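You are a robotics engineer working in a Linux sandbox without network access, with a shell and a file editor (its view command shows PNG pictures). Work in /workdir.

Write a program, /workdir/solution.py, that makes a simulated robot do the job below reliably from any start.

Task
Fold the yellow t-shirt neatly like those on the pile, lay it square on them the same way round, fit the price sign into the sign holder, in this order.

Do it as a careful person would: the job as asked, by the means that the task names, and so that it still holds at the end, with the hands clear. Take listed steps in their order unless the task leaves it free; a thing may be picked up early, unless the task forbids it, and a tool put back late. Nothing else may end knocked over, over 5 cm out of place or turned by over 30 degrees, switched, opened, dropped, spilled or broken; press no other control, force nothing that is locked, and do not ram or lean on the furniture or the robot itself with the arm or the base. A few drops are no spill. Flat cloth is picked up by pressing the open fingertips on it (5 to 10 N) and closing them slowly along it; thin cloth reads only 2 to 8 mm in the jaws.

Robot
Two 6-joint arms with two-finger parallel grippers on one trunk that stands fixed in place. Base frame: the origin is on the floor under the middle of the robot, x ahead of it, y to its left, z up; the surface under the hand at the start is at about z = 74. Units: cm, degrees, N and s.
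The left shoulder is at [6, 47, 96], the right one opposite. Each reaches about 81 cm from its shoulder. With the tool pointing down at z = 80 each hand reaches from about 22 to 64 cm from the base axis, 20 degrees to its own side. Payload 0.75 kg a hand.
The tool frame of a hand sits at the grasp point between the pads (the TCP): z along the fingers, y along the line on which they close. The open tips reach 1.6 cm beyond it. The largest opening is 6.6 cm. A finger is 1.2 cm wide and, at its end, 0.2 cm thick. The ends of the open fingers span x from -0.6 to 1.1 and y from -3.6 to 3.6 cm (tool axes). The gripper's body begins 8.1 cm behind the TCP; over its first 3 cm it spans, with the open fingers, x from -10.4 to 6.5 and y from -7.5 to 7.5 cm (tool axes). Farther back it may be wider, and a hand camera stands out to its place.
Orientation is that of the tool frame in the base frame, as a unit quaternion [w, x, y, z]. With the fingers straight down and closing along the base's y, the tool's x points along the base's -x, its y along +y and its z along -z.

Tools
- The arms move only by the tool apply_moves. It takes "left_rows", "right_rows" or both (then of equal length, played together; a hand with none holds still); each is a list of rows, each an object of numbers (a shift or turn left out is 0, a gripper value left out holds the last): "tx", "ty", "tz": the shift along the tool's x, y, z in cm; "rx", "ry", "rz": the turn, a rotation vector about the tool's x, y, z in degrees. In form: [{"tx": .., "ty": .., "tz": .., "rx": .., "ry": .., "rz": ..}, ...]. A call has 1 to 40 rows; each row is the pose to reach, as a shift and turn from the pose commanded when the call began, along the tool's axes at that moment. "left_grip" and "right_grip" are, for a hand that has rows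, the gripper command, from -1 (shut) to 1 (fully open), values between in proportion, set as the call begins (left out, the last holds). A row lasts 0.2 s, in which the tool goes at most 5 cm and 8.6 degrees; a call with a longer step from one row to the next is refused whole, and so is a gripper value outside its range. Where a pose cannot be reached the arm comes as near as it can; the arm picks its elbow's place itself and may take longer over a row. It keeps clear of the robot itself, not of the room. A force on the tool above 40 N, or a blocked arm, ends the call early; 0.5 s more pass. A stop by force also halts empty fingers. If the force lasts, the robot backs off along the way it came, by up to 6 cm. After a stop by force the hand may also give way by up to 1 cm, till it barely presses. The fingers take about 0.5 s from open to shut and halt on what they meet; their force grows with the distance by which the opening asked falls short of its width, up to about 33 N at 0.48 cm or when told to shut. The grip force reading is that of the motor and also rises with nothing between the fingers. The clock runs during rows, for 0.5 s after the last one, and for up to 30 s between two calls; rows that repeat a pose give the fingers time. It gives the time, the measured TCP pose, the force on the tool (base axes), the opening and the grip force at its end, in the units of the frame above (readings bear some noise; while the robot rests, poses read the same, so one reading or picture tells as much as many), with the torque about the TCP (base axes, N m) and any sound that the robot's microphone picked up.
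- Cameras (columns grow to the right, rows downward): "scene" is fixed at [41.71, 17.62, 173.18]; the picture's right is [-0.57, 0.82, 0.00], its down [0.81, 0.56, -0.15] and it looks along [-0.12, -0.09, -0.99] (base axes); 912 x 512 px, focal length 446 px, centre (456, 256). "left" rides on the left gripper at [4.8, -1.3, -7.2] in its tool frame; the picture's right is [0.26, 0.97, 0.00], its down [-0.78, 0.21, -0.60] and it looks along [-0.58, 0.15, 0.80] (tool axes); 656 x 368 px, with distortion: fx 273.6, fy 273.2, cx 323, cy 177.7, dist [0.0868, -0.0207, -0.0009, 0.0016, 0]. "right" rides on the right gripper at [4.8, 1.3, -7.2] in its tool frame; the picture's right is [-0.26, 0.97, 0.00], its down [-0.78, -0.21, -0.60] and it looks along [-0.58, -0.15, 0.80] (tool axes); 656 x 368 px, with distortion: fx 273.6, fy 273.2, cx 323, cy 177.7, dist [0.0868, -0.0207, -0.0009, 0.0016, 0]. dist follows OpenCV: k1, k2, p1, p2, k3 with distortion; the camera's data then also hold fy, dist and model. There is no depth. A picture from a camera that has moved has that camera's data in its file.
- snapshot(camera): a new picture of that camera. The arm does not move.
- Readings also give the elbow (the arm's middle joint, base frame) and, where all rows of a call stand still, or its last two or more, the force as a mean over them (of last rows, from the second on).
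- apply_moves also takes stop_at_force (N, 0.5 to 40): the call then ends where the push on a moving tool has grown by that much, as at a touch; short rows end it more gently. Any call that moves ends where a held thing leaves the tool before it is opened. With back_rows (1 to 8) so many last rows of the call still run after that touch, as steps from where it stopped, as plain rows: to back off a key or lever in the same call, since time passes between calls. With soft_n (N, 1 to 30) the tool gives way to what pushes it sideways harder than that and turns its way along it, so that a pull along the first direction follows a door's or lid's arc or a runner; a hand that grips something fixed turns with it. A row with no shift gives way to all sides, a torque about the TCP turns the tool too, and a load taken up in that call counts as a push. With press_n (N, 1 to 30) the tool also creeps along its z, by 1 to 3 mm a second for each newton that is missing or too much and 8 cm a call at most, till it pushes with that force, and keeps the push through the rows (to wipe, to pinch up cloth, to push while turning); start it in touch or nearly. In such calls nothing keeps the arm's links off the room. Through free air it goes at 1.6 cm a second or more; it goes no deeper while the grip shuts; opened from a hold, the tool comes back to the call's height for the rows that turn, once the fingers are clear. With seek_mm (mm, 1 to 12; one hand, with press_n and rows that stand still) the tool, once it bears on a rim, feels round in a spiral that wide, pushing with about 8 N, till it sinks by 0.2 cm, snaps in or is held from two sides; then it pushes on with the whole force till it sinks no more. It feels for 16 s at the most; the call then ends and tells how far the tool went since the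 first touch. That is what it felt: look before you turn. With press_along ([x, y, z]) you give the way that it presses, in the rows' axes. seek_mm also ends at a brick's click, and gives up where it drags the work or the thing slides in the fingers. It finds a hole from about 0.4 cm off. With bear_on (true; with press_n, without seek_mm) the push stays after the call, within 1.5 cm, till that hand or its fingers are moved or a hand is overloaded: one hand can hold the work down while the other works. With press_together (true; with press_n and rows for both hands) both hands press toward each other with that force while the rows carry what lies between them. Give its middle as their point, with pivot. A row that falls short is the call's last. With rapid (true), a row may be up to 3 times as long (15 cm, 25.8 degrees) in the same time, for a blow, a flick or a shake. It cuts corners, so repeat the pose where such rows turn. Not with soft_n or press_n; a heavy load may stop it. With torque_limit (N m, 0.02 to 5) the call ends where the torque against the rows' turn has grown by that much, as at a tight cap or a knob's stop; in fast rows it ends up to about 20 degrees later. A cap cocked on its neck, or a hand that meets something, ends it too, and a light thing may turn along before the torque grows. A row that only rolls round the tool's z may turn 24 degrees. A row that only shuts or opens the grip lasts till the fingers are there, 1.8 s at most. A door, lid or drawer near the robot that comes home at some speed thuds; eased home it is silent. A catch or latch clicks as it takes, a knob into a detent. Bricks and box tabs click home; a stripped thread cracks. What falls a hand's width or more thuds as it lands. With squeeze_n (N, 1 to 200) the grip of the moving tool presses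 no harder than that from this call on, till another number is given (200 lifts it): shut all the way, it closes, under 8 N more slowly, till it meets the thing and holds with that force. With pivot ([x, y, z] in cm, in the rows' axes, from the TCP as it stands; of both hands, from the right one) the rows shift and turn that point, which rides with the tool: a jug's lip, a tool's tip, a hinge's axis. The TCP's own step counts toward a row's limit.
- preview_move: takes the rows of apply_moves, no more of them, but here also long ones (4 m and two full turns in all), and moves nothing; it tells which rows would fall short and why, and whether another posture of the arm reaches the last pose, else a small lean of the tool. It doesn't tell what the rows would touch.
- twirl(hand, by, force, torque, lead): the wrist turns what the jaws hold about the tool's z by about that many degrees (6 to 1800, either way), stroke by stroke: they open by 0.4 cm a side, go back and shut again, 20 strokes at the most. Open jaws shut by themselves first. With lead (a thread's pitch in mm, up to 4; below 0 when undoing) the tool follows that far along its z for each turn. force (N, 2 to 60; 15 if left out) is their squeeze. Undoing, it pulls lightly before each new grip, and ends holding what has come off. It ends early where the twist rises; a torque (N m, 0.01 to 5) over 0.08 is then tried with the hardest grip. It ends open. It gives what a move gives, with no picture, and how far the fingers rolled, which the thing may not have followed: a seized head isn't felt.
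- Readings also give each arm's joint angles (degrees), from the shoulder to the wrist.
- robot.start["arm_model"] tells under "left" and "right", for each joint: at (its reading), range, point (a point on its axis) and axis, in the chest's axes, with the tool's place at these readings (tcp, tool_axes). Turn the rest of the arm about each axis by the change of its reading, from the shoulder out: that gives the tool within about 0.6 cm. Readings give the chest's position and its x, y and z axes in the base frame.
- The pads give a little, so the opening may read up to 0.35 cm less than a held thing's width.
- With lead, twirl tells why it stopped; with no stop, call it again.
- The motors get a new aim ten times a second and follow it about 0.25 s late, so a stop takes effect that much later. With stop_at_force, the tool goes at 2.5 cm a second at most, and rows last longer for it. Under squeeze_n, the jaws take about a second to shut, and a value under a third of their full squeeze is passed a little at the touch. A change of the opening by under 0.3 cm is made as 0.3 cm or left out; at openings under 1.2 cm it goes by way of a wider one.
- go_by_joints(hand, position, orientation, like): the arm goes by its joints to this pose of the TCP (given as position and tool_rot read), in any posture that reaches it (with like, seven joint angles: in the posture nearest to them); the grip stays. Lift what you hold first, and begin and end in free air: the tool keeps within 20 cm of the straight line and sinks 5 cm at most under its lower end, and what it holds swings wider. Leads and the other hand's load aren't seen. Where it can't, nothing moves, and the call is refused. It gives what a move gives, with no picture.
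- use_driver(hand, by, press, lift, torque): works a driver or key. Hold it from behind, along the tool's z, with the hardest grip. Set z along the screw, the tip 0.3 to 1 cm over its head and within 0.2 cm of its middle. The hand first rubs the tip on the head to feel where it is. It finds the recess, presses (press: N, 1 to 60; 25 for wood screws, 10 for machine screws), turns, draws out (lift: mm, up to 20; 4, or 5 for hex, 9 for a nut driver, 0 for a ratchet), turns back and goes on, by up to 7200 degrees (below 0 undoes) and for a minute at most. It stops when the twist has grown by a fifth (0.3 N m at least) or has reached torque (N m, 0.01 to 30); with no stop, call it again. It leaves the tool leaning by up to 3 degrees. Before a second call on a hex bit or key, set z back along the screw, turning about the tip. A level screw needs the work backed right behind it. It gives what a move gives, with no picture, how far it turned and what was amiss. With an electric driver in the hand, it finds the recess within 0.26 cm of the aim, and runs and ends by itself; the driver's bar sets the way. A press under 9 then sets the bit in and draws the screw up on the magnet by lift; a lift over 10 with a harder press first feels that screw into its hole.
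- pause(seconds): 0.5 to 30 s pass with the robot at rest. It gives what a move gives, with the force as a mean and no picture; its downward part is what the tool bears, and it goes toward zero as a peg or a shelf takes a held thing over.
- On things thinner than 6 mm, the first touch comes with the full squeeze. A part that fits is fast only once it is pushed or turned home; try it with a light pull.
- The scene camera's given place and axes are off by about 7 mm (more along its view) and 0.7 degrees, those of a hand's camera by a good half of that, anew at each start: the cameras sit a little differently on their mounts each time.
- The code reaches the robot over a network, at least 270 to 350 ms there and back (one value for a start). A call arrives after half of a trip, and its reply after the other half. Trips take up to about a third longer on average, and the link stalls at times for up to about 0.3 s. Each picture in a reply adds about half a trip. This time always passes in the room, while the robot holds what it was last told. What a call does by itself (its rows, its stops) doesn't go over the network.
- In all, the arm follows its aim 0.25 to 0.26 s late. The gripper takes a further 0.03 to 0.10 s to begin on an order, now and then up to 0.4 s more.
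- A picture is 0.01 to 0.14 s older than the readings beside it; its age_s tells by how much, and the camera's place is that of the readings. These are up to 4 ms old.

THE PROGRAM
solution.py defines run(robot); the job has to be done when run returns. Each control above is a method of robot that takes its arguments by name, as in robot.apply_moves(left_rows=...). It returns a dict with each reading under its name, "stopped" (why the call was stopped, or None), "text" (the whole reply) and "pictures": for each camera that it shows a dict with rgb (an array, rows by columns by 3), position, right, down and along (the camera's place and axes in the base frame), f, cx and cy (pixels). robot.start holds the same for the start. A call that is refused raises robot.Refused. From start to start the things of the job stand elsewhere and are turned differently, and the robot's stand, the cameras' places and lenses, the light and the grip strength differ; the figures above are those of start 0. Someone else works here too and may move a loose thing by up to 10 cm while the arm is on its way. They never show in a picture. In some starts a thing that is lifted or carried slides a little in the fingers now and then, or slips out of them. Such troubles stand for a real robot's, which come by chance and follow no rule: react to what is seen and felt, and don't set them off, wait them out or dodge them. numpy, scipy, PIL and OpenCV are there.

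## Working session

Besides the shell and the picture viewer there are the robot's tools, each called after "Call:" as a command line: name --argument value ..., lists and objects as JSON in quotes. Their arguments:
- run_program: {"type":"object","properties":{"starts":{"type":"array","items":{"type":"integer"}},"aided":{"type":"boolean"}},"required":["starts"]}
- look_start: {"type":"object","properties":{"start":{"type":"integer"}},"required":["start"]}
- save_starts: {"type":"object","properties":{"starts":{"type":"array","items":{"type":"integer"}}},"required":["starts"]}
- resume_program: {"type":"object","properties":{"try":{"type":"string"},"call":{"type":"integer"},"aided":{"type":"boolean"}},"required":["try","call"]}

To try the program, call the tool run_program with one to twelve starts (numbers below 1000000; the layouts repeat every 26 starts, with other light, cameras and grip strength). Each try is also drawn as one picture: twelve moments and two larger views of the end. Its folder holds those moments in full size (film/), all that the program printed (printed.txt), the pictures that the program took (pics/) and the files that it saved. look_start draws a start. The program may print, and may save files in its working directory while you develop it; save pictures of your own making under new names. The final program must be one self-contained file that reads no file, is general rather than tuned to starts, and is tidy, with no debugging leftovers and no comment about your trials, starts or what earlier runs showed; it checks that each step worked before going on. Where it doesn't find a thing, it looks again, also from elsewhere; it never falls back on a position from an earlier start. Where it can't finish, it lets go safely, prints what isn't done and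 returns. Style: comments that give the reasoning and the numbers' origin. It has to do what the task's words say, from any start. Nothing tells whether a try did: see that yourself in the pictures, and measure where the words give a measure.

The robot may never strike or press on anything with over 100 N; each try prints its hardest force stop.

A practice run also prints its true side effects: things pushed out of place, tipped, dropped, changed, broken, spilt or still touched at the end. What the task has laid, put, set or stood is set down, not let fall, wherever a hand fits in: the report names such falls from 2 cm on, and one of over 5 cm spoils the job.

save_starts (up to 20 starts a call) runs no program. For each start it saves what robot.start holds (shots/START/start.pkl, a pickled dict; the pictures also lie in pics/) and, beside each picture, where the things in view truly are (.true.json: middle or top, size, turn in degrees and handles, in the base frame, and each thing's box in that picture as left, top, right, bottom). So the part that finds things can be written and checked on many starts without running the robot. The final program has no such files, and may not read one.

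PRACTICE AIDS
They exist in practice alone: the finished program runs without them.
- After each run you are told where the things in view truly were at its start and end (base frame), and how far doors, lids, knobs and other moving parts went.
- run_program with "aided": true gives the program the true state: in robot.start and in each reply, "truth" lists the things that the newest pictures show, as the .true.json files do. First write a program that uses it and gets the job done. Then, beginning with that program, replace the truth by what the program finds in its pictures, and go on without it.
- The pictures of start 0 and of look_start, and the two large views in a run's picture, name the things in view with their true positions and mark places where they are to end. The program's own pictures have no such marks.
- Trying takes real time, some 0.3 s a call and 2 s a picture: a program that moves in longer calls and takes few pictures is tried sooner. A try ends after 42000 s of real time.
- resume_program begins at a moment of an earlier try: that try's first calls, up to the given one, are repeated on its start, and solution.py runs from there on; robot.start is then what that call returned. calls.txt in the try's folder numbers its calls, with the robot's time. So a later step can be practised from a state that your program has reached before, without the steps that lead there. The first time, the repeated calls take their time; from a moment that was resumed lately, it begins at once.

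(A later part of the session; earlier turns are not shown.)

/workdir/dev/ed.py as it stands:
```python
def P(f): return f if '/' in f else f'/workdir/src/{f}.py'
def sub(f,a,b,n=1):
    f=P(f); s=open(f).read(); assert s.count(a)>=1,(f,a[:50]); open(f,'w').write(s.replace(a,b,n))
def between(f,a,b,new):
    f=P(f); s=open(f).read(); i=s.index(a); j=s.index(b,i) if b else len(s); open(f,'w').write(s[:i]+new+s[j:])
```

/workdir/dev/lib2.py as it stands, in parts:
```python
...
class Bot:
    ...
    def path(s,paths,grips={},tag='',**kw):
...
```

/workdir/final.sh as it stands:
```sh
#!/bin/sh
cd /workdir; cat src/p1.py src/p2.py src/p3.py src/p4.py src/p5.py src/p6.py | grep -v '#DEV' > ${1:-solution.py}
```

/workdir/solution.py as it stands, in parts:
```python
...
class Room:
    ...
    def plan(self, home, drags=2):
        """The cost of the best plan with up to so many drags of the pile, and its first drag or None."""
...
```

```bash
cd /workdir && cat src/p5.py | sed -n 1,330p
```

```text
# ---------------------------------------------------------------- the job

SIDES = {"left": 1, "right": -1}
HELD = 0.08                     # cloth in the jaws reads 0.12 cm or more, empty jaws 0.05 at most


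class Grip(NamedTuple):
    """A pinch of cloth: where, the hand's heading, the jaws' opening, the way to more cloth,
    the least tilt of the hand, and its roll, which lowers the finger on its right."""
    spot: np.ndarray
    heading: float
    jaws: float
    inward: np.ndarray
    tilt: float = 0.0
    roll: float = 0.0


class Job:
    def __init__(self, robot):
        self.robot, self.arms = robot, Arms(robot)
        self.camera_error = ()
        self.room = self.home = self.last_view = None
        self.heap_moved = False
        self.taken_at = {}          # for each hand that holds something, the pose it took it in

    # ------------------------------------------------------------ looking

    def picture(self, camera):
        return self.robot.snapshot(camera=camera)["pictures"][camera]

    def scene(self):
        return View(self.picture("scene"), *self.camera_error)

    def hand_view(self, hand):
        picture = self.picture(hand)
        (read, read_turn), (true, true_turn) = self.arms.reading(hand), self.arms.pose(hand)
        turn, lens = true_turn * read_turn.inv(), np.array(picture["position"]) - read
        return View(picture, true + turn.apply(lens) - read - lens, turn)

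    def views(self, *spots):
        """The scene with the hands out of it; then, if more is asked for, each spot from a hand."""
        self.arms.park()
        self.last_view = self.scene()
        yield self.last_view
        for spot in spots:
            hand = min(HANDS, key=lambda hand: distance(hand, spot))
            # The camera sees past the fingers best some 20 cm ahead of a hand held this high.
            out = way(bearing(hand, spot)) * max(distance(hand, spot) - 20, 24)
            self.arms.go(hand, radial(hand, at(SHOULDER[hand] + out, 112), 10), jaws=6.6, hold=2)
            view = self.hand_view(hand)
            self.arms.park()
            yield view

    def search(self, finder, *spots):
        return next((found for found in map(finder, self.views(*spots)) if found is not None), None)

    def find(self, what, finder, *spots):
        found = self.search(finder, *spots)
        if found is None:
            raise Trouble(f"the {what} is not to be seen")
        return found

    def disturbed(self):
        """Whether there now is cloth where the last look showed bare table: someone has moved it."""
        bare = ndimage.binary_erosion(Chart.of(self.last_view, "table", TABLE) > 0.5, iterations=3)
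        view = self.scene()
        # The darkest sides of the arms may take on any hue.
        area = np.sum(bare & (Chart.of(view, "cloth", TABLE) > 0.5) & (Chart.of(view, "light", TABLE) > -0.5)) * Chart.STEP ** 2
        log('DISTURBED', area)  #DEV
        return area > 12

    def calibrate(self):
        """Show the shut fingertips to the scene camera, to make arms and camera agree."""
        arms, picture = self.arms, self.picture("scene")
        empty, sightings = View(picture), []
        # Wrists bent down and up by turns, which tells the forearm's error from the waist's.
        for count, (z, dx, dy, least) in enumerate([(104, 8, 10, 30), (104, -4, 10, 30), (94, -4, 10, 85), (94, 8, 10, 85),
                                                    (98, 2, 14, 85), (108, 2, 7, 60)]):
            if count >= 4 and all(sum(seen[0] == hand for seen in sightings) >= 3 for hand in HANDS):
                break
            axis = empty.axes[2]
            middle = np.clip(empty.position + axis * (z - empty.position[2]) / axis[2], (36, -6, z), (46, 12, z))
            poses = {}
            for hand, side in SIDES.items():
                point = middle + vec(dx, dy * side, 0)
                # Seen from less than 60 degrees off its length, the gripper hides its fingertips.
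                tilts = [tilt for tilt in range(least, 90, 5)
                         if aim(bearing(hand, point), tilt).apply(UP) @ unit(point - empty.position) < 0.5]
                poses[hand] = leaned(hand, point, aim(bearing(hand, point), min(tilts, default=90)))
            arms.move({hand: [pose] for hand, pose in poses.items()}, dict.fromkeys(HANDS, 0), hold=2)
            view = self.scene()
            for hand in HANDS:
                point, turn = arms.reading(hand)
                tip = point + TIP * turn.apply(UP)
                offset = fingertip_offset(view, empty, tip, turn.apply(UP))
                if offset is not None:
                    sightings.append((hand, (point, turn), view.project(tip + offset)))
        self.camera_error, errors = fit_errors(picture, sightings)
        log('CAL', len(sightings), self.camera_error[0], self.camera_error[1].as_rotvec(degrees=True), *errors.values())  #DEV
        for hand in HANDS:
            arms.set_errors(hand, errors[hand])

    def survey(self):
        """Find the holder, the sign and the pile, and map the table."""
        self.arms.park()
        self.calibrate()
        ahead = [vec(x, y, 0) for x in (40, 60) for y in (-15, 15)]
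        holder = self.find("sign holder", find_holder, *ahead)
        sign = self.find("sign", lambda view: find_sign(view, holder), holder(-10), holder(-10, -12), holder(10))
        self.home = self.find("pile", find_pile, *ahead[::-1])
        self.room = Room(self.last_view, holder, sign, self.home)
        log('SURVEY', holder, sign, self.home, 'edge', self.room.edge)  #DEV

    def check_things(self):
        """Note where pile and sign are in the last view, in case someone has moved them."""
        room, view = self.room, self.last_view
        room.sign, pile = find_sign(view, room.holder) or room.sign, find_pile(view, room.pile)
        if pile and not pile.near(room.pile, 1.5, 8):
            log('PILE MOVED', room.pile, pile)  #DEV
            self.home = Place(self.home.origin + pile.origin - room.pile.origin,
                              self.home.heading + pile.heading - room.pile.heading)
            room.pile = pile

    def hover(self, points):
        """Bring the hands over these points. False if things were moved since the last look."""
        self.arms.move({hand: [radial(hand, at(point, 93))] for hand, point in points.items()})
        return not self.disturbed()

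    def look_again(self):
        next(self.views())
        self.check_things()

    # ------------------------------------------------------------ the pile

    def drag(self, hand, start, shift, turn, jaws):
        """Press the open fingertips on something and draw it along by friction, turning it."""
        arms, heading = self.arms, bearing(hand, start + shift / 2)
        steps = [(start + shift * share, heading + turn * (share - 0.5)) for share in np.linspace(0, 1, 7)]
        tilt = next((tilt for tilt in range(10, 47, 3) if all(posture(hand, *touching(*step, tilt))[0] > 1 for step in steps)), 47)
        poses = [touching(*step, tilt) for step in steps]
        arms.touch_down({hand: poses[0]}, {hand: jaws})
        arms.press(hand, 8)
        off = arms.aimed[hand][0] - poses[0][0]
        arms.go(hand, *[(point + off, rotation) for point, rotation in poses[1:]], step=1, hold=1, **arms.pressing(hand, 8))
        arms.lift([hand], 8)

    def bring_pile(self):
        """Draw the pile to where both hands reach it."""
        room = self.room
        for count in range(6):
            cost, stroke = room.plan(self.home)
            log('PLAN', cost, stroke)  #DEV
            if stroke is None:
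                return
            if self.hover({stroke.hand: stroke.start}):
                self.drag(stroke.hand, at(stroke.start, PILE_TOP), stroke.shift, stroke.pile.heading - room.pile.heading, 6.6)
                room.pile = self.find("pile", lambda view: find_pile(view, stroke.pile), stroke.pile.origin)
                log('PILE want', stroke.pile, 'got', room.pile, room.lay_cost(room.pile.origin, room.pile.heading))  #DEV
                if room.lay_cost(room.pile.origin, room.pile.heading) < 2.5 + 1.5 * count and room.return_cost(self.home) < 10:
                    return
            else:
                self.look_again()
        raise Trouble("the pile does not come within reach")

    def return_pile(self):
        """Push the pile home by its lowest shirt; pressing on top would only shift the new one."""
        arms, room = self.arms, self.room
        if self.home.near(room.pile, *MAY_STAY):
            return
        rim = room.pile.to_base(Likeness.POINTS)
        stack = self.find("pile", lambda view: Likeness(view, room.pile) if view.sees(rim).mean() > 0.55 else None, room.pile.origin)
        for _ in range(8):
            stroke = None if self.home.near(room.pile, *MAY_STAY) else room.push_home(self.home)
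            if stroke is None:
                break
            log('PUSH', stroke)  #DEV
            hand, along = stroke.hand, unit(stroke.shift)
            length = np.linalg.norm(stroke.shift) + 0.5      # the soft arm ends about that short
            points = [at(stroke.start + along * s, TABLE + 1.3) for s in (*np.linspace(-RUN_UP, length, 5), length - 2.5)]
            poses = [touching(point, *level(hand, point, stroke.heading, 25)) for point in points]
            if self.hover({hand: points[0]}):
                arms.go(hand, leaned(hand, poses[0][0] + UP * 9, poses[0][1]), jaws=0)
                arms.go(hand, (poses[0][0] + UP * 7 - at(arms.lag(hand), 0), poses[0][1]))
                arms.go(hand, (arms.aimed[hand][0] - UP * 7, poses[0][1]), step=2)
                lag = arms.lag(hand)
                arms.go(hand, *[(point - lag, turn) for point, turn in poses], step=1)
                arms.lift([hand], 10)
            room.pile = self.find("pile", lambda view: stack.find(view, stroke.pile), stroke.pile.origin)
            log('PILE want', stroke.pile, 'got', room.pile, 'home', self.home)  #DEV
        if not self.home.near(room.pile, 4.5, 28):
            raise Trouble("the pile cannot be pushed home")

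    # ------------------------------------------------------------ the shirt

    def find_shirt(self):
        """The points that the loose shirt covers, from a view that shows all of it."""
        def whole(view):
            cloth = loose_cloth(view, self.room.pile)
            return cloth if cloth is not None and whole_in_view(view, cloth) else None

        self.look_again()
        part = loose_cloth(self.last_view, self.room.pile)
        if part is not None and whole_in_view(self.last_view, part):
            return part
        spots = [] if part is None else [part.mean(0)]
        return self.find("shirt", whole, *spots, vec(52, 35, 0), vec(42, 22, 0), vec(60, 20, 0))

    def slide_heap(self, middle, spots, goal):
        """Slide the heap by its top till the right sleeve's spot is at the goal, the other left of it."""
        arms = self.arms
        turn = Rot.from_euler("z", wrap(80 - heading_of(spots["left"] - spots["right"])), degrees=True)
        point, lean = radial("left", at(middle, TABLE + 2.6))
        arms.go("left", (point + UP * 6, lean), (point, lean), jaws=6.6, step=3)
        arms.set_jaws({"left": 0})
        end = leaned("left", at(goal + turn.apply(middle - spots["right"]), TABLE + 3.5), turn * aim(bearing("left", point)))
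        for _ in range(3):                        # the loose folds give, which the robot reports as a loss
            if arms.go("left", end, step=3):
                break
        arms.set_jaws({"left": 4.3})
        arms.lift(["left"], 14)

    def tow(self, spot, goal):
        """Draw a sleeve's end over the table with the left hand."""
        self.pinch({"left": Grip(spot, bearing("left", spot), 4, -way(bearing("left", spot)))})
        turn = self.arms.aimed["left"][1]
        self.carry({"left": [leaned("left", at(point, TABLE + 3.5), turn) for point in (spot, goal)]}, step=2)
        self.release(["left"], 3)

    def place_heap(self, pile):
        """Get the heap clear of a pile at that place, and both sleeves' ends within reach. Gives these."""
        for count in range(5):
            cloth = self.find_shirt()
            # As first found, the right cuff stands open, and its top seems to stick out farthest.
            room, (right, left) = self.room.with_things(pile=pile), sleeve_ends(cloth, 0 if self.heap_moved else -25)
            # A fold of the heap lies on the left sleeve, from 2 cm behind its end on.
            ends = Place(left, heading_of(left - right) - 90)
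            spots = {"right": right + 1.5 * ends.left, "left": ends(0.5, -1.2)}
            spare, goal = min(room.pinch_room(hand, spot) for hand, spot in spots.items()), room.heap_place()
            miss = np.linalg.norm(spots["right"] - goal)
            log('HEAP', len(cloth) / 16, cloth.mean(0), *spots.values(), spare, room.to_pile(cloth).min(), goal)  #DEV
            spots = self.cheat(spots, cloth)  #DEV
            if (spare > -0.7 * count and room.to_pile(cloth).min() > -count) or miss < 2:
                return spots
            if self.heap_moved and room.pinch_room("left", spots["right"]) > -2 and miss < 16:
                if self.hover({"left": spots["right"]}):
                    self.tow(spots["right"], goal)
            elif self.hover({"left": cloth.mean(0)}):
                self.slide_heap(cloth.mean(0), spots, goal)
                self.heap_moved = True
        raise Trouble("the shirt's sleeves do not come within reach")

    def pinch(self, grips):
        """Press the open fingertips on the cloth and shut them along it, hand after hand.
        Gives the headings that the hands came to have."""
        arms, headings = self.arms, {}
        for _ in range(3):
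            poses = {}
            for hand, grip in grips.items():
                spot = at(grip.spot, self.room.height(grip.spot) + 0.3)
                headings[hand], tilt = level(hand, spot, grip.heading, grip.tilt)
                poses[hand] = swung(touching(spot, headings[hand], tilt), spot, way(headings[hand]), grip.roll)
            arms.touch_down(poses, {hand: grip.jaws for hand, grip in grips.items()})
            for hand in grips:
                arms.press(hand, 6)
                arms.set_jaws({hand: 1.3}, **arms.pressing(hand, 6))
                self.shut_on_cloth(hand)
            self.taken_at.update(poses)
            # After a miss the fingers try again farther in.
            grips = {hand: grip._replace(spot=grip.spot + 1.2 * grip.inward)
                     for hand, grip in grips.items() if arms.opening(hand) < HELD}
            if not grips:
                return headings
            arms.set_jaws({hand: grip.jaws for hand, grip in grips.items()})
        raise Trouble("the fingers get no hold of the cloth")

    def shut_on_cloth(self, hand):
        """Jaws that meet cloth slowly halt at a few newtons; eased and shut anew, they grip fully."""
        arms = self.arms
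        point, turn = arms.aimed[hand]
        arms.play({hand: [(point - 0.3 * UP, turn)]}, {hand: 0})
        out = [(arms.opening(hand), arms.reply[hand + "_grip_force"])]  #DEV
        for ease in (0.1, 0.1, 0.3):
            if arms.reply[hand + "_grip_force"] > 14:
                break
            arms.set_jaws({hand: arms.opening(hand) + ease})
            arms.set_jaws({hand: 0})
            out.append((arms.opening(hand), arms.reply[hand + "_grip_force"]))  #DEV
        log('GRIP', hand, out)  #DEV

    def check_hold(self, hands=HANDS):
        if any(self.arms.opening(hand) < HELD for hand in hands):
            raise Trouble("the shirt slipped from the fingers")

    def carry(self, routes, **options):
        """Move the hands with the cloth in them."""
        self.arms.move(routes, stops=1, **options)
        self.check_hold(routes)
        # The soft arms trail by up to 5 cm.
        if any(np.linalg.norm(self.arms.pose(hand)[0] - poses[-1][0]) > 7 for hand, poses in routes.items()):
            raise Trouble("the arms do not get through with the shirt")

    def lead(self, stages, pose):
        """Carry cloth through stages, each a point for each hand's fingertips. What a hand misses
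        at one stage is made up for at the next, so that both keep level with each other."""
        arms, extra = self.arms, dict.fromkeys(HANDS, 0)
        for stage in stages:
            self.carry({hand: [pose(hand, point + extra[hand])] for hand, point in stage.items()}, step=2.5)
            extra = {hand: np.clip(extra[hand] + point - arms.tip(hand), -3.5, 3.5) for hand, point in stage.items()}
            log('   miss', *[arms.tip(hand) - point for hand, point in stage.items()])  #DEV

    def release(self, hands, jaws):
        self.arms.set_jaws(dict.fromkeys(hands, jaws))
        self.arms.lift(hands, 9, step=3)
        self.taken_at.clear()

    def leave_fold(self, outward):
        """Let go of a fold so that the open fingers stroke it flat as they leave it."""
        arms = self.arms
        arms.set_jaws(dict.fromkeys(HANDS, 2.5))
        arms.move({hand: [(point + 3.5 * outward + 0.9 * UP, turn)] for hand, (point, turn) in arms.aimed.items()}, step=1.5)
        self.release(HANDS, 2.5)

    def let_go(self):
        """Put whatever is held back where it was taken, and clear the hands."""
        arms = self.arms
        held = {hand: pose for hand, pose in self.taken_at.items()
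                if arms.opening(hand) > HELD and arms.reply[hand + "_grip_force"] > 2}
        if held:
```

```bash
cd /workdir && cat src/p5.py | sed -n 330,800p
```

```text
        if held:
            arms.move({hand: [leaned(hand, at(point, max(arms.pose(hand)[0][2], point[2] + 5)), turn)]
                       for hand, (point, turn) in held.items()}, step=3)
            arms.move({hand: [(point + UP, turn)] for hand, (point, turn) in held.items()}, step=2, stop_at_force=15)
            self.release(list(held), 6.6)
        arms.park()

    def spread(self):
        """Hang the shirt by its sleeves' ends, shake it out and lay it down face up."""
        arms, room = self.arms, self.room
        for _ in range(4):
            spots = self.place_heap(room.pile)
            if self.hover(spots):
                break
        across = unit(spots["left"] - spots["right"])
        self.pinch({hand: Grip(spots[hand], heading_of(across), 4, -0.6 * side * across) for hand, side in SIDES.items()})
        # The heap's bulk lies on the shoulders, and would wrap round them if they were lifted
        # straight up. Drawn ahead, low and taut, they come out from under it. The right hand has
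        # to clear the pile.
        line = Place(spots["left"], -12)
        span = np.linalg.norm(spots["left"] - spots["right"])
        self.carry({"left": [carrying("left", line(ahead, 0, z), 15) for ahead, z in ((1, 79), (8, 82), (18, 88), (18, 96))],
                    "right": [carrying("right", line(ahead, -width, z), 15)
                              for ahead, width, z in ((1, span, 87), (8, span / 2 + 18, 89), (18, 42, 91), (18, 43, 96))]}, step=3)
        _, hem = room.flat_place()
        log('FLAT PLAN', hem)  #DEV
        middle = Place(hem(*SPREAD_FROM), hem.heading)

        def routes(*path):
            points = {hand: [middle(ahead, SLEEVE * side, z) for ahead, z in path] for hand, side in SIDES.items()}
            return {hand: [carrying(hand, at(point, max(point[2], room.height(point, 3) + 4)), 15) for point in points[hand]]
                    for hand in HANDS}

        self.carry(routes((12, 117)))
        arms.play(routes(*[(ahead, 117) for ahead in (16, 18, 14, 9, 6, 10, 15, 18, 14, 10, 7, 5, 4, 3)]), rapid=True)
        self.carry(routes((0, 115)), hold=5)
        self.hang(middle, 'first')  #DEV
        # The hem hangs 26 to 33 cm under the hands. It has to land early in either case, for cloth
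        # that is still slack at the end falls back over the chest in a roll.
        self.carry(routes((-3, 109), (-1.5, 106), (1.5, 99.5), (9, 94), (26, 83), (29.5, 80)), step=3)
        self.release(HANDS, 4)
        return Place(hem(HALF), hem.heading)

    def double(self, line):
        """Lift the shirt by its side seams, at that line across it, and lay it down doubled."""
        arms, room = self.arms, self.room
        for _ in range(5):
            line = self.search(lambda view: find_flat(view, line), line(-10))
            if line is None:
                raise Trouble("the shirt does not lie spread out")
            self.check_things()
            # The left hand creeps ahead by 0.5 cm as it presses.
            spots = {"left": line(-0.5, SEAM), "right": line(0, -SEAM)}
            beyond = distance("right", spots["right"]) - 70
            if beyond > 2:
                shift = -line.left * (beyond + 1)
                if self.hover({"left": spots["right"]}):
                    self.tow(spots["right"], spots["right"] + shift)
                    line = Place(line.origin + shift, line.heading)
            elif self.hover(spots):
                break
        headings = self.pinch({hand: Grip(spots[hand], line.heading + 90, 3.5, -side * line.left) for hand, side in SIDES.items()})
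        fold = Place(room.pile(*DOUBLED), room.pile.heading)
        log('DOUBLED PLAN', fold)  #DEV

        def pose(hand, point, place=fold):
            # The hands turn with the shirt, lest they curl its sides.
            return carrying(hand, point, 35, headings[hand] + place.heading - line.heading - bearing(hand, point))

        def stages(place, *path):
            # The left side comes down beside the pile.
            return [{hand: place(along, SEAM * side, PILE_TOP + z - 2.5 * (hand == "left")) for hand, side in SIDES.items()}
                    for along, z in path]

        # Both halves must hang free, although a rising arm trails by 5 cm.
        self.carry({hand: [pose(hand, stage[hand], line) for stage in stages(line, (3, 11), (6, 34))] for hand in HANDS}, step=3.5)
        self.carry({hand: [pose(hand, point)] for hand, point in stages(fold, (TRAIL, 32))[0].items()}, step=3.5, hold=3)
        self.lead(stages(fold, (TRAIL, 26), (TRAIL, 20), (TRAIL - 6, 16), (12, 9.5), (5.5, 4), (3, 2.3), (0.8, 1.8)), pose)
        self.leave_fold(-fold.ahead)
        return fold

    def has_hem(self, fold):
        """Raise the right hand in an arc about the left one. If it holds the hem as well as the
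        shoulder, that draws the hem's left corner in, and bare table shows where it lay."""
        arms = self.arms
        point, turn = arms.aimed["right"]
        corner = fold.to_base(combinations(np.arange(17, 25, 0.25), np.arange(9, 20, 0.25), [TABLE]))
        corner = corner[self.last_view.sample("cloth", corner) > 0.5]
        self.carry({"right": [leaned("right", point + UP * z - fold.ahead * back, turn) for z, back in ((5, 0.5), (10, 2))]}, step=2.5)
        bared = np.sum(self.scene().sample("table", corner) > 0.5) / 16
        log('HEM', len(corner) / 16, bared, arms.opening("right"), arms.pose("right")[0] - point)  #DEV
        # Where the corner is out of view, the thickness tells: the shoulder alone reads 0.33 at most.
        if bared > 3 if len(corner) > 400 else arms.opening("right") > 0.35:
            return True
        self.carry({"right": [(point + UP * z - fold.ahead * back, turn) for z, back in ((4, 0.5), (0.6, 0))]}, step=2)
        return False

    def lay(self, fold):
        """Hang the doubled shirt from its right crease and lay it on the pile in a Z."""
        arms, pile = self.arms, self.room.pile
        for _ in range(4):
            fold = self.search(lambda view: find_doubled(view, fold), fold(11))
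            if fold is None:
                raise Trouble("the shirt does not lie neatly doubled")
            # The left hand's fingers would slide off the pile's end.
            near = max(NEAR_PINCH, -9.7 - pile.to_own(fold.origin)[0])
            spots = {"right": fold(FAR_PINCH, -CREASE), "left": fold(near, -CREASE)}
            if self.hover(spots):
                break
        # The jaws close across the crease, which forms it. Fingers that both rest on the top sheets
        # leave the hem behind; so the right hand is turned and rolled till one bears on the hem.
        far = Grip(spots["right"], fold.heading + 30, 6.6, -fold.ahead, 35, 5)
        headings = self.pinch({"right": far, "left": Grip(spots["left"], fold.heading - 15, 4, fold.ahead, 45)})
        spots = {hand: arms.tip(hand) for hand in HANDS}
        log('HELD AT', *[fold.to_own(self.arms.tip(hand)) for hand in HANDS])  #DEV
        for ahead, left in ((0.5, -0.7), (-0.9, -1.2), (1.2, -1)):
            if self.has_hem(fold):
                break
            arms.set_jaws({"right": far.jaws})
            headings.update(self.pinch({"right": far._replace(spot=fold(FAR_PINCH + ahead, left - CREASE))}))
            spots["right"] = arms.tip("right")

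        def pose(hand, point):
            # A hand that twisted would pleat the cloth.
            return carrying(hand, point, 35 if hand == "right" else 50, headings[hand] - bearing(hand, point))

        def stages(*path):
            # The fold's end hangs lower than the collar's. The left hand makes up for that, which
            # swings the lower edge toward it; so both hands keep ahead while they are high.
            return [{hand: pile(pile.to_own(spots[hand])[0] + 0.6 * higher, left, PILE_TOP + z + higher * (hand == "left"))
                     for hand in HANDS} for left, z in path for higher in [np.clip((z - 2) / 4, 0, 2.2)]]

        self.carry({hand: [pose(hand, at(spots[hand], PILE_TOP + 13))] for hand in HANDS}, step=2.5, hold=1)
        self.carry({hand: [pose(hand, stage[hand]) for stage in stages((-1, 25), (-5.4, 40))] for hand in HANDS}, step=3.5, hold=2)
        # The left sleeve and flap go down leftward, the front back over them, the right flap under it.
        self.lead(stages((-5.4, 36), (-5.4, 31.5), (-2.2, 27), (2.1, 22.7), (6.6, 18.2), (10.6, 13.2), (10.6, 13.2),
                         (7.9, 12), (3.9, 9.5), (-2.8, 4.8), (-5.3, 2.9), (-5.3, 2.9)), pose)
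        self.leave_fold(-pile.left)

    def fold_shirt(self):
        room = self.room
        cost, stroke = room.plan(self.home)
        if room.with_things(sign=room.sign_aside()).plan(self.home)[0] < cost - 4:
            self.stand_sign(room.sign_aside(), self.pick_sign()[1])
            cost, stroke = room.plan(self.home)
        if stroke:
            self.place_heap(stroke.pile)
        self.bring_pile()
        self.lay(self.double(self.spread()))
        state(self, 'laid', room.pile)  #DEV
        self.inspect()  #DEV
        if not self.search(lambda view: packet_is_neat(view, room.pile) or None, room.pile.origin):
            raise Trouble("the shirt does not lie neatly folded and square on the pile")
```

```bash
cd /workdir && cat src/p6.py
```

```text
    # ------------------------------------------------------------ the sign

    def sign_grip(self, place):
        """The tool's turn for a sign at that place: in its plane, tipped just enough for the holder."""
        holder = self.room.holder
        tilt = next((tilt for tilt in range(0, 45, 5) if posture("right", holder(0, 0, 85), aim(holder.heading, tilt))[0] > 1), 45)
        return aim(place.heading, tilt)

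    def close_view(self, place):
        """The right hand's view of a place, from where its open fingers frame it."""
        turn = self.sign_grip(place)
        point, turn = leaned("right", at(place.origin, 84.5) + 2 * unit(at(turn.apply([1, 0, 0]), 0)), turn, 0.5)
        if np.linalg.norm(self.arms.pose("right")[0] - point) > 25:
            self.arms.go("right", leaned("right", at(point, 95), turn))
        self.arms.go("right", leaned("right", point + UP * 3, turn), jaws=6.6)
        self.arms.settle("right", (point, turn), tries=2, step=2, hold=1)
        return self.hand_view("right")

    def straddle(self, place, top):
        """Bring the open fingers down on both sides of an upright sign, 2.2 cm below its top.
        False if they meet something on the way."""
        arms, turn = self.arms, self.sign_grip(place)
        arms.settle("right", (place(0, 0, top + 4), turn), step=2, jaws=5)
        for z in (top + 1.5, top - 0.6, top - 0.6):
            miss = place(0, 0, z) - arms.pose("right")[0]
            if not arms.go("right", (arms.aimed["right"][0] + 0.9 * miss, turn), step=1, hold=1, stop_at_force=18):
                return False
        return np.linalg.norm(place(0, 0, top - 0.6) - arms.pose("right")[0]) < 1

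    def shut_on_sign(self):
        self.arms.set_jaws({"right": 0})
        self.taken_at["right"] = self.arms.pose("right")

    def holds_sign(self, width=SIGN_THICK):
        return abs(self.arms.opening("right") - width) < 0.45

    def find_sign_again(self):
        room = self.room
        room.sign = self.find("sign", lambda view: find_sign(view, room.holder), room.sign.origin, room.holder(-10), room.holder(10))
        log('SIGN', room.sign)  #DEV

    def pick_sign(self):
        """Take the sign by its top. Gives its place, and the grip: its foot and turn in the tool's frame."""
        arms, room = self.arms, self.room
        for _ in range(8):
            view = self.close_view(room.sign)
            sign, look = fit_closely(view, room.sign, SIGN_LOOK, FALLEN_SIGN_LOOK)
            if look is FALLEN_SIGN_LOOK:
                self.stand_sign_up(top_edge(view, sign))
            elif look is SIGN_LOOK:
                sign = Place(sign.origin, nearest_turn(sign.heading, room.holder.heading))
                if self.straddle(sign, TABLE + SIGN_HIGH):
                    self.shut_on_sign()
                    point, turn = arms.pose("right")
                    upright = aim(heading_of(turn.apply([0, 1, 0])) - 90)
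                    foot = sign(0, 0, TABLE) - point
                    foot -= upright.apply([0, 1, 0]) * (foot @ upright.apply([0, 1, 0]))     # the jaws centre it
                    if self.holds_sign():
                        # Just clear of the holder, so that it can't fall far.
                        arms.go("right", (arms.aimed["right"][0] + UP * 4.5, turn), step=2.5)
                    if self.holds_sign():
                        return sign, (turn.inv().apply(foot), turn.inv() * upright)
                self.release(["right"], 6.6)
            self.find_sign_again()
        raise Trouble("the sign cannot be picked up")

    def stand_sign_up(self, lying):
        """Take the fallen sign across its width, and stand it aside with the hand tipped the other
        way. Where the arm has no room for that, the sign is laid there with its top toward the arm."""
        arms, room = self.arms, self.room
        goal, options = room.sign_aside(), []
        for tilt, roll in combinations(range(-30, 51, 5), (0, 180)):
            point, turn = touching(lying(1, 0, TABLE + 0.1), lying.heading + 180, tilt)
            point = point + UP * max(TABLE + 0.1 - point[2] + TIP * np.cos(np.radians(tilt)), 0)
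            pick = (point, turn * Rot.from_euler("z", roll, degrees=True))
            foot, ease = lying(-SIGN_HIGH / 2, 0, TABLE + SIGN_THICK / 2) - point, room.ease(pick)
            for upright, yaw in combinations((0, 1), range(0, 360, 20)) if ease > 0 else ():
                change = Rot.from_euler("z", yaw, degrees=True) * Rot.from_rotvec(-90 * upright * lying.left, degrees=True)
                put = (goal(0, 0, TABLE + SIGN_THICK / 2 * (1 - upright)) - change.apply(foot), change * pick[1])
                spare, askew = min(ease, room.ease(put)), abs(wrap(lying.heading + yaw + 180 - bearing("right", goal.origin)))
                if spare > 0:
                    options.append((min(spare, 1.5) + (3 if upright else -askew / 30) - change.magnitude() / 5, len(options), pick, put))
        if not options:
            raise Trouble("the fallen sign lies out of reach")
        pick, put = max(options)[2:]
        log('STAND UP', pick[0], pick[1].apply(UP), put[0], put[1].apply(UP))  #DEV
        arms.touch_down({"right": pick}, {"right": 6.6})
        self.shut_on_sign()
        # If the jaws tip the sign onto its side, the same move still brings its top up.
        if self.holds_sign(SIGN_WIDE) or self.holds_sign():
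            arms.go("right", *[leaned("right", at(point, 84), turn, 0.5) for point, turn in (pick, put)], step=3)
            self.set_down(put)
            room.sign = goal
        else:
            self.release(["right"], 6.6)

    def set_down(self, pose):
        """Lower the sign till it rests on the table, with the hand in this pose, and let go."""
        arms = self.arms
        arms.settle("right", (pose[0] + UP * 0.8, pose[1]), tries=1, step=1.5)
        arms.play({"right": [arms.aimed["right"]] * 5}, **arms.pressing("right", 3))
        self.release(["right"], 6.6)

    @staticmethod
    def sign_pose(place, z, grip, lean=Rot.identity()):
        """The tool's pose that puts the held sign's foot at that place and height."""
        foot, upright = grip
        turn = lean * aim(place.heading) * upright.inv()
        return at(place.origin, z) - turn.apply(foot), turn

    def stand_sign(self, place, grip):
        """Stand the held sign on the table, and see that it stays."""
        self.arms.go("right", self.sign_pose(place, HOLDER_TOP + 2, grip), step=3)
        if self.holds_sign():
            self.set_down(self.sign_pose(place, TABLE, grip))
        self.room.sign = place
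        self.find_sign_again()

    def insert_sign(self, slot, grip):
        """Lead the sign into the slot by one corner, which finds it from half a slot's width off.
        True if it has sunk to the slot's floor."""
        arms = self.arms

        def pose(ahead, left, z, lean):
            lean = Rot.from_rotvec(-lean * (10 * slot.left + 7 * slot.ahead), degrees=True)
            return self.sign_pose(Place(slot(ahead, left), slot.heading), z, grip, lean)

        arms.settle("right", pose(0.5, -0.6, HOLDER_TOP + 1.3, 1), tries=2, step=3)
        if not self.holds_sign():
            return False
        arms.play({"right": [arms.aimed["right"]] * 8}, **arms.pressing("right", 4))
        for ahead, left, lean in ((0.5, 0.7, 1), (-0.3, 0.4, 1), (0, 0, 0)):
            point, turn = pose(ahead, left, 0, lean)
            arms.go("right", (at(point, arms.aimed["right"][0][2]), turn), step=0.2, hold=4, **arms.pressing("right", 4))
        arms.play({"right": [arms.aimed["right"]] * 5}, **arms.pressing("right", 8))
        point, turn = arms.pose("right")
        log('FOOT', point + turn.apply(grip[0]))  #DEV
        seated = self.holds_sign() and (point + turn.apply(grip[0]))[2] < (SLOT_FLOOR + HOLDER_TOP) / 2
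        # The soft arm has been bent against the slot's side, and would spring back on letting go.
        arms.play({"right": [arms.aimed["right"]] * 8}, soft_n=1)
        return seated

    def sign_is_upright(self, slot):
        """Look at the sign in its holder, and right it if it leans in the slot's play.
        False if it isn't there."""
        for _ in range(4):
            view = self.close_view(slot)
            slot, top = fit_closely(view, slot, HOLDER_LOOK)[0] or slot, fit_closely(view, slot, SEATED_SIGN_LOOK)[0]
            log('SEATED', top and slot.to_own(top.origin))  #DEV
            if top is None:
                return False
            if abs(slot.to_own(top.origin)[1]) < 0.48:
                return True
            if self.straddle(slot, SLOT_FLOOR + SIGN_HIGH):
                self.arms.set_jaws({"right": SIGN_THICK + 0.2})
            self.release(["right"], 6.6)
        raise Trouble("the sign leans in its holder")

    def fit_sign(self):
        arms, room = self.arms, self.room
        self.find_sign_again()
        # After a miss the aim is varied by what the look at the holder may be off.
        for ahead, left in ((0, 0), (0, 0), (0.5, 0.3), (-0.5, -0.3), (0.5, -0.4), (-0.5, 0.4)):
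            slot = fit_closely(self.close_view(room.holder), room.holder, HOLDER_LOOK)[0] or room.holder
            sign, grip = self.pick_sign()
            if self.insert_sign(Place(slot(ahead, left), slot.heading), grip):
                self.release(["right"], 6.6)
                if self.sign_is_upright(slot):
                    return
                self.find_sign_again()
            else:
                arms.lift(["right"], 4, step=2)
                self.stand_sign(sign, grip)
        raise Trouble("the sign does not go into the slot")

    # ------------------------------------------------------------ the whole

    def attempt(self, what, step):
        """Carry out a step and clear the hands. If it fails, say what is not done, and why."""
        try:
            step()
        except (Trouble, self.robot.Refused) as trouble:
            print(f"Not done: {what}; {trouble}.")
            log('TROUBLE', trouble)  #DEV
            return False
        finally:
            self.let_go()
        return True


def run(robot):
    job = Job(robot)
    if job.attempt("any part of the job", job.survey):
        # The pile goes back to its place, and the sign into its holder, even if the fold fails.
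        done = [job.attempt("folding the t-shirt onto the pile", job.fold_shirt),
                job.attempt("putting the pile back in its place", job.return_pile),
                job.attempt("fitting the price sign", job.fit_sign)]
        if all(done):
            print("Done: the t-shirt lies folded on the pile, and the price sign is in its holder.")
```

```bash
cd /workdir && python3 - <<'E'
import sys; sys.path.insert(0,'dev')
from ed import *
sub('p5',"""            cost, stroke = room.plan(self.home)
            log('PLAN', cost, stroke)  #DEV""","""            _, stroke = room.plan(self.home)
            log('PLAN', _, stroke)  #DEV""")
sub('p5','''        """Lift the shirt by its side seams, at that line across it, and lay it down doubled."""
        arms, room = self.arms, self.room
''','''        """Lift the shirt by its side seams, at that line across it, and lay it down doubled."""
        room = self.room
''')
E
./final.sh && python3 dev/lint.py solution.py; cp -r src /tmp/src_037; rm -f /tmp/mock/log.txt; cat dev/mock.py | head -60; cat dev/pk.py
```

```text
unused top set() unused methods set()
longest 144 lines 1712
"""kinematic dry run of solution.py: catches code errors and over-long rows"""
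import sys,os,json,pickle,runpy,copy,numpy as np
from scipy.spatial.transform import Rotation as Rot
class Refused(Exception): pass
class Mock:
    Refused=Refused
    def __init__(s,n):
        s.start=pickle.load(open(f'/workdir/shots/{n}/start.pkl','rb')); T={}
        for c in ('scene','left','right'):
            for t in json.load(open(f'/workdir/shots/{n}/pics/000_{c}.true.json'))['things']: T[(t['name'],str(t.get('centre')))]=t
        import glob; sys.path.insert(0,'/workdir/dev'); from tops import load
        for d in sorted(glob.glob(f'/workdir/runs/0[2-9][0-9]_start{n}')):
            F=sorted(glob.glob(d+'/pics/*_scene.png'))
            if int(d.split('/')[-1][:3]) in (23,24,25,26) and len(F)>1: s.start['pictures']['scene']=load(F[1])
        s.start['truth']=list(T.values()); s.st={k:v for k,v in s.start.items() if k not in('pictures','arm_model')}; s.st['text']=''
    def apply_moves(s,**k):
        st=s.st=dict(s.st); f=3 if k.get('rapid') else 1; L=set()
        for h in('left','right'):
            if h+'_rows' not in k: continue
            rows=k[h+'_rows']; assert 1<=len(rows)<=40; L.add(len(rows))
            q=st[h+'_tool_rot']; R=Rot.from_quat([*q[1:],q[0]]); t0=np.zeros(3); r0=Rot.identity()
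            for r in rows:
                t=np.array([r.get(a,0) for a in('tx','ty','tz')]); rr=Rot.from_rotvec([r.get(a,0) for a in('rx','ry','rz')],degrees=True)
                assert np.linalg.norm(t-t0)<=5*f+1e-3,('step',h,t-t0); assert np.degrees((r0.inv()*rr).magnitude())<=8.6*f+1e-3,('turn',h,np.degrees((r0.inv()*rr).magnitude()))
                t0,r0=t,rr
            st[h+'_position']=np.round(np.array(st[h+'_position'])+R.apply(t0),2).tolist(); q=(R*r0).as_quat(); st[h+'_tool_rot']=[q[3],*q[:3]]
            if h+'_grip' in k: assert -1<=k[h+'_grip']<=1; st[h+'_opening']=round(max(.8,(k[h+'_grip']+1)*3.3),2); st[h+'_grip_force']=20*(k[h+'_grip']<-.99)
        assert len(L)==1; st['clock']=round(st['clock']+L.pop()*.2+.9,1)
        return dict(st,pictures={})
    def snapshot(s,camera): return dict(s.st,pictures={camera:s.start['pictures'][camera]})
    def go_by_joints(s,hand,position,orientation,like):
        s.st=dict(s.st); s.st[hand+'_position']=position; s.st[hand+'_tool_rot']=orientation; return dict(s.st,pictures={})
    def pause(s,seconds): return dict(s.st,pictures={})
def patch(G):
    Job,Place,fp=G['Job'],G['Place'],G['find_pile']
    G['find_flat']=lambda v,g:g; G['find_doubled']=lambda v,g:g
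    G['find_pile']=lambda v,near=None: near or fp(v); G['Likeness'].find=lambda s,v,near: near; G['fit_closely']=lambda v,p,*l:(p,l[0])
    sh,fs=Job.slide_heap,Job.find_shirt
    def slide(s,m,sp,goal):
        cloth=s.find_shirt(); sh(s,m,sp,goal); r,l=sp['right'],sp['left']; s.fake=goal+Rot.from_euler('z',-100-G['heading_of'](r-l),degrees=True).apply(cloth-r)
    def find(s):
        if hasattr(s,'fake'): s.look_again(); return s.fake
        s.look_again(); return G['loose_cloth'](s.last_view,s.home)
    Job.slide_heap,Job.find_shirt=slide,find; Job.calibrate=lambda s:None; Job.disturbed=lambda s:False
if __name__=='__main__':
    os.makedirs('/tmp/mock',exist_ok=True); os.chdir('/tmp/mock')
    for n in sys.argv[1:]:
        m=Mock(int(n)); G={}; exec(compile(open('/workdir/solution.py').read(),'solution.py','exec'),G); patch(G); G['run'](m)
        print(n,'ok',m.st['clock'],[l.strip() for l in open('log.txt') if 'REACH' in l or 'Error' in l or 'GAP' in l] if os.path.exists('log.txt') else '')
"""pk.py run "starts" [pattern] [scale]: bare pile and packet in the pile's frame, calibrated camera"""
import sys,glob,re,json,numpy as np,cv2; sys.path.insert(0,'/workdir/dev')
from mont import montage
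src=''.join(open(f'/workdir/src/p{i}.py').read() for i in(1,2,3)); log=lambda *a:None; exec(src)
def load(f):
    p=json.load(open(f[:-4]+'.json')); p['rgb']=cv2.imread(f)[...,::-1].copy(); return p
def nums(s): return [float(x) for x in re.findall(r'-?\d+\.?\d*(?:e[-+]?\d+)?',s)]
def shots(d):
    fs=sorted(glob.glob(d+'/pics/*_scene.png')); lines=open(d+'/log.txt').read().split('\n')
    cnt=np.cumsum([bool(re.match(r'  snap \d+ scene',l)) for l in lines]); off=len(fs)-1-cnt[-1]
    c=nums(next(l for l in lines if l.startswith('CAL'))); err=(np.array(c[1:4]),Rot.from_rotvec(c[4:7],degrees=True))
    def get(pat,k=0,dd=0):
        hits=[i for i,l in enumerate(lines) if re.search(pat,l)]
        if not hits or k>=len(hits): return None
        p=load(fs[cnt[hits[k]]+off+dd]); v=View(p,*err); v.rgb=p['rgb']; return v
    return lines,get
def rect(v,P,z,s,R=(16,16)):
    g=np.stack(np.meshgrid(np.arange(R[0],-R[0],-1/s),np.arange(R[1],-R[1],-1/s),z,indexing='ij'),-1)[:,:,0]
    uv=v.project(P.to_base(g)).astype(np.float32); im=cv2.remap(v.rgb,uv[...,0],uv[...,1],cv2.INTER_CUBIC)[...,::-1].copy()
    for m,c in((0,(255,255,255)),(2.5,(0,0,255))):
        cv2.rectangle(im,(int((R[1]-9.45-m)*s),int((R[0]-11.45-m)*s)),(int((R[1]+9.45+m)*s),int((R[0]+11.45+m)*s)),c,1)
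    return im
def pile_of(lines):
    l=next(l for l in lines if l.startswith('DOUBLED PLAN')); x,y,h=nums(l); F=Place(vec(x,y,0),h); return Place(F(-DOUBLED[0],-DOUBLED[1]),h)
if __name__=='__main__':
    run=sys.argv[1]; pat=sys.argv[3] if len(sys.argv)>3 else '^STATE laid'; s=float(sys.argv[4]) if len(sys.argv)>4 else 11; L=[]
    for n in sys.argv[2].split():
        lines,get=shots(f'/workdir/runs/{run}_start{n}')
        try: P=pile_of(lines)
        except StopIteration: continue
        for p in pat.split(';'):
            v=get(p)
            if v: L.append((rect(v,P,77.5 if 'FLAT' in p else 79.8,s,(16,23 if 'DOUBLED' in p else 16)),n))
    cv2.imwrite('/workdir/view/a.jpg',montage([a for a,_ in L],int(sys.argv[5]) if len(sys.argv)>5 else 6,None,[b for _,b in L]))
```

```bash
cd /workdir && python3 dev/lint.py solution.py; rm -f /tmp/mock/log.txt; time timeout 560 python3 dev/mock.py 19
```

```text
unused top set() unused methods set()
longest 144 lines 1712
Not done: folding the t-shirt onto the pile; the shirt does not lie neatly folded and square on the pile.
Not done: fitting the price sign; the sign does not go into the slot.
19 ok 511.7 
real	0m7.447s
user	0m7.474s
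sys	0m0.097s
```

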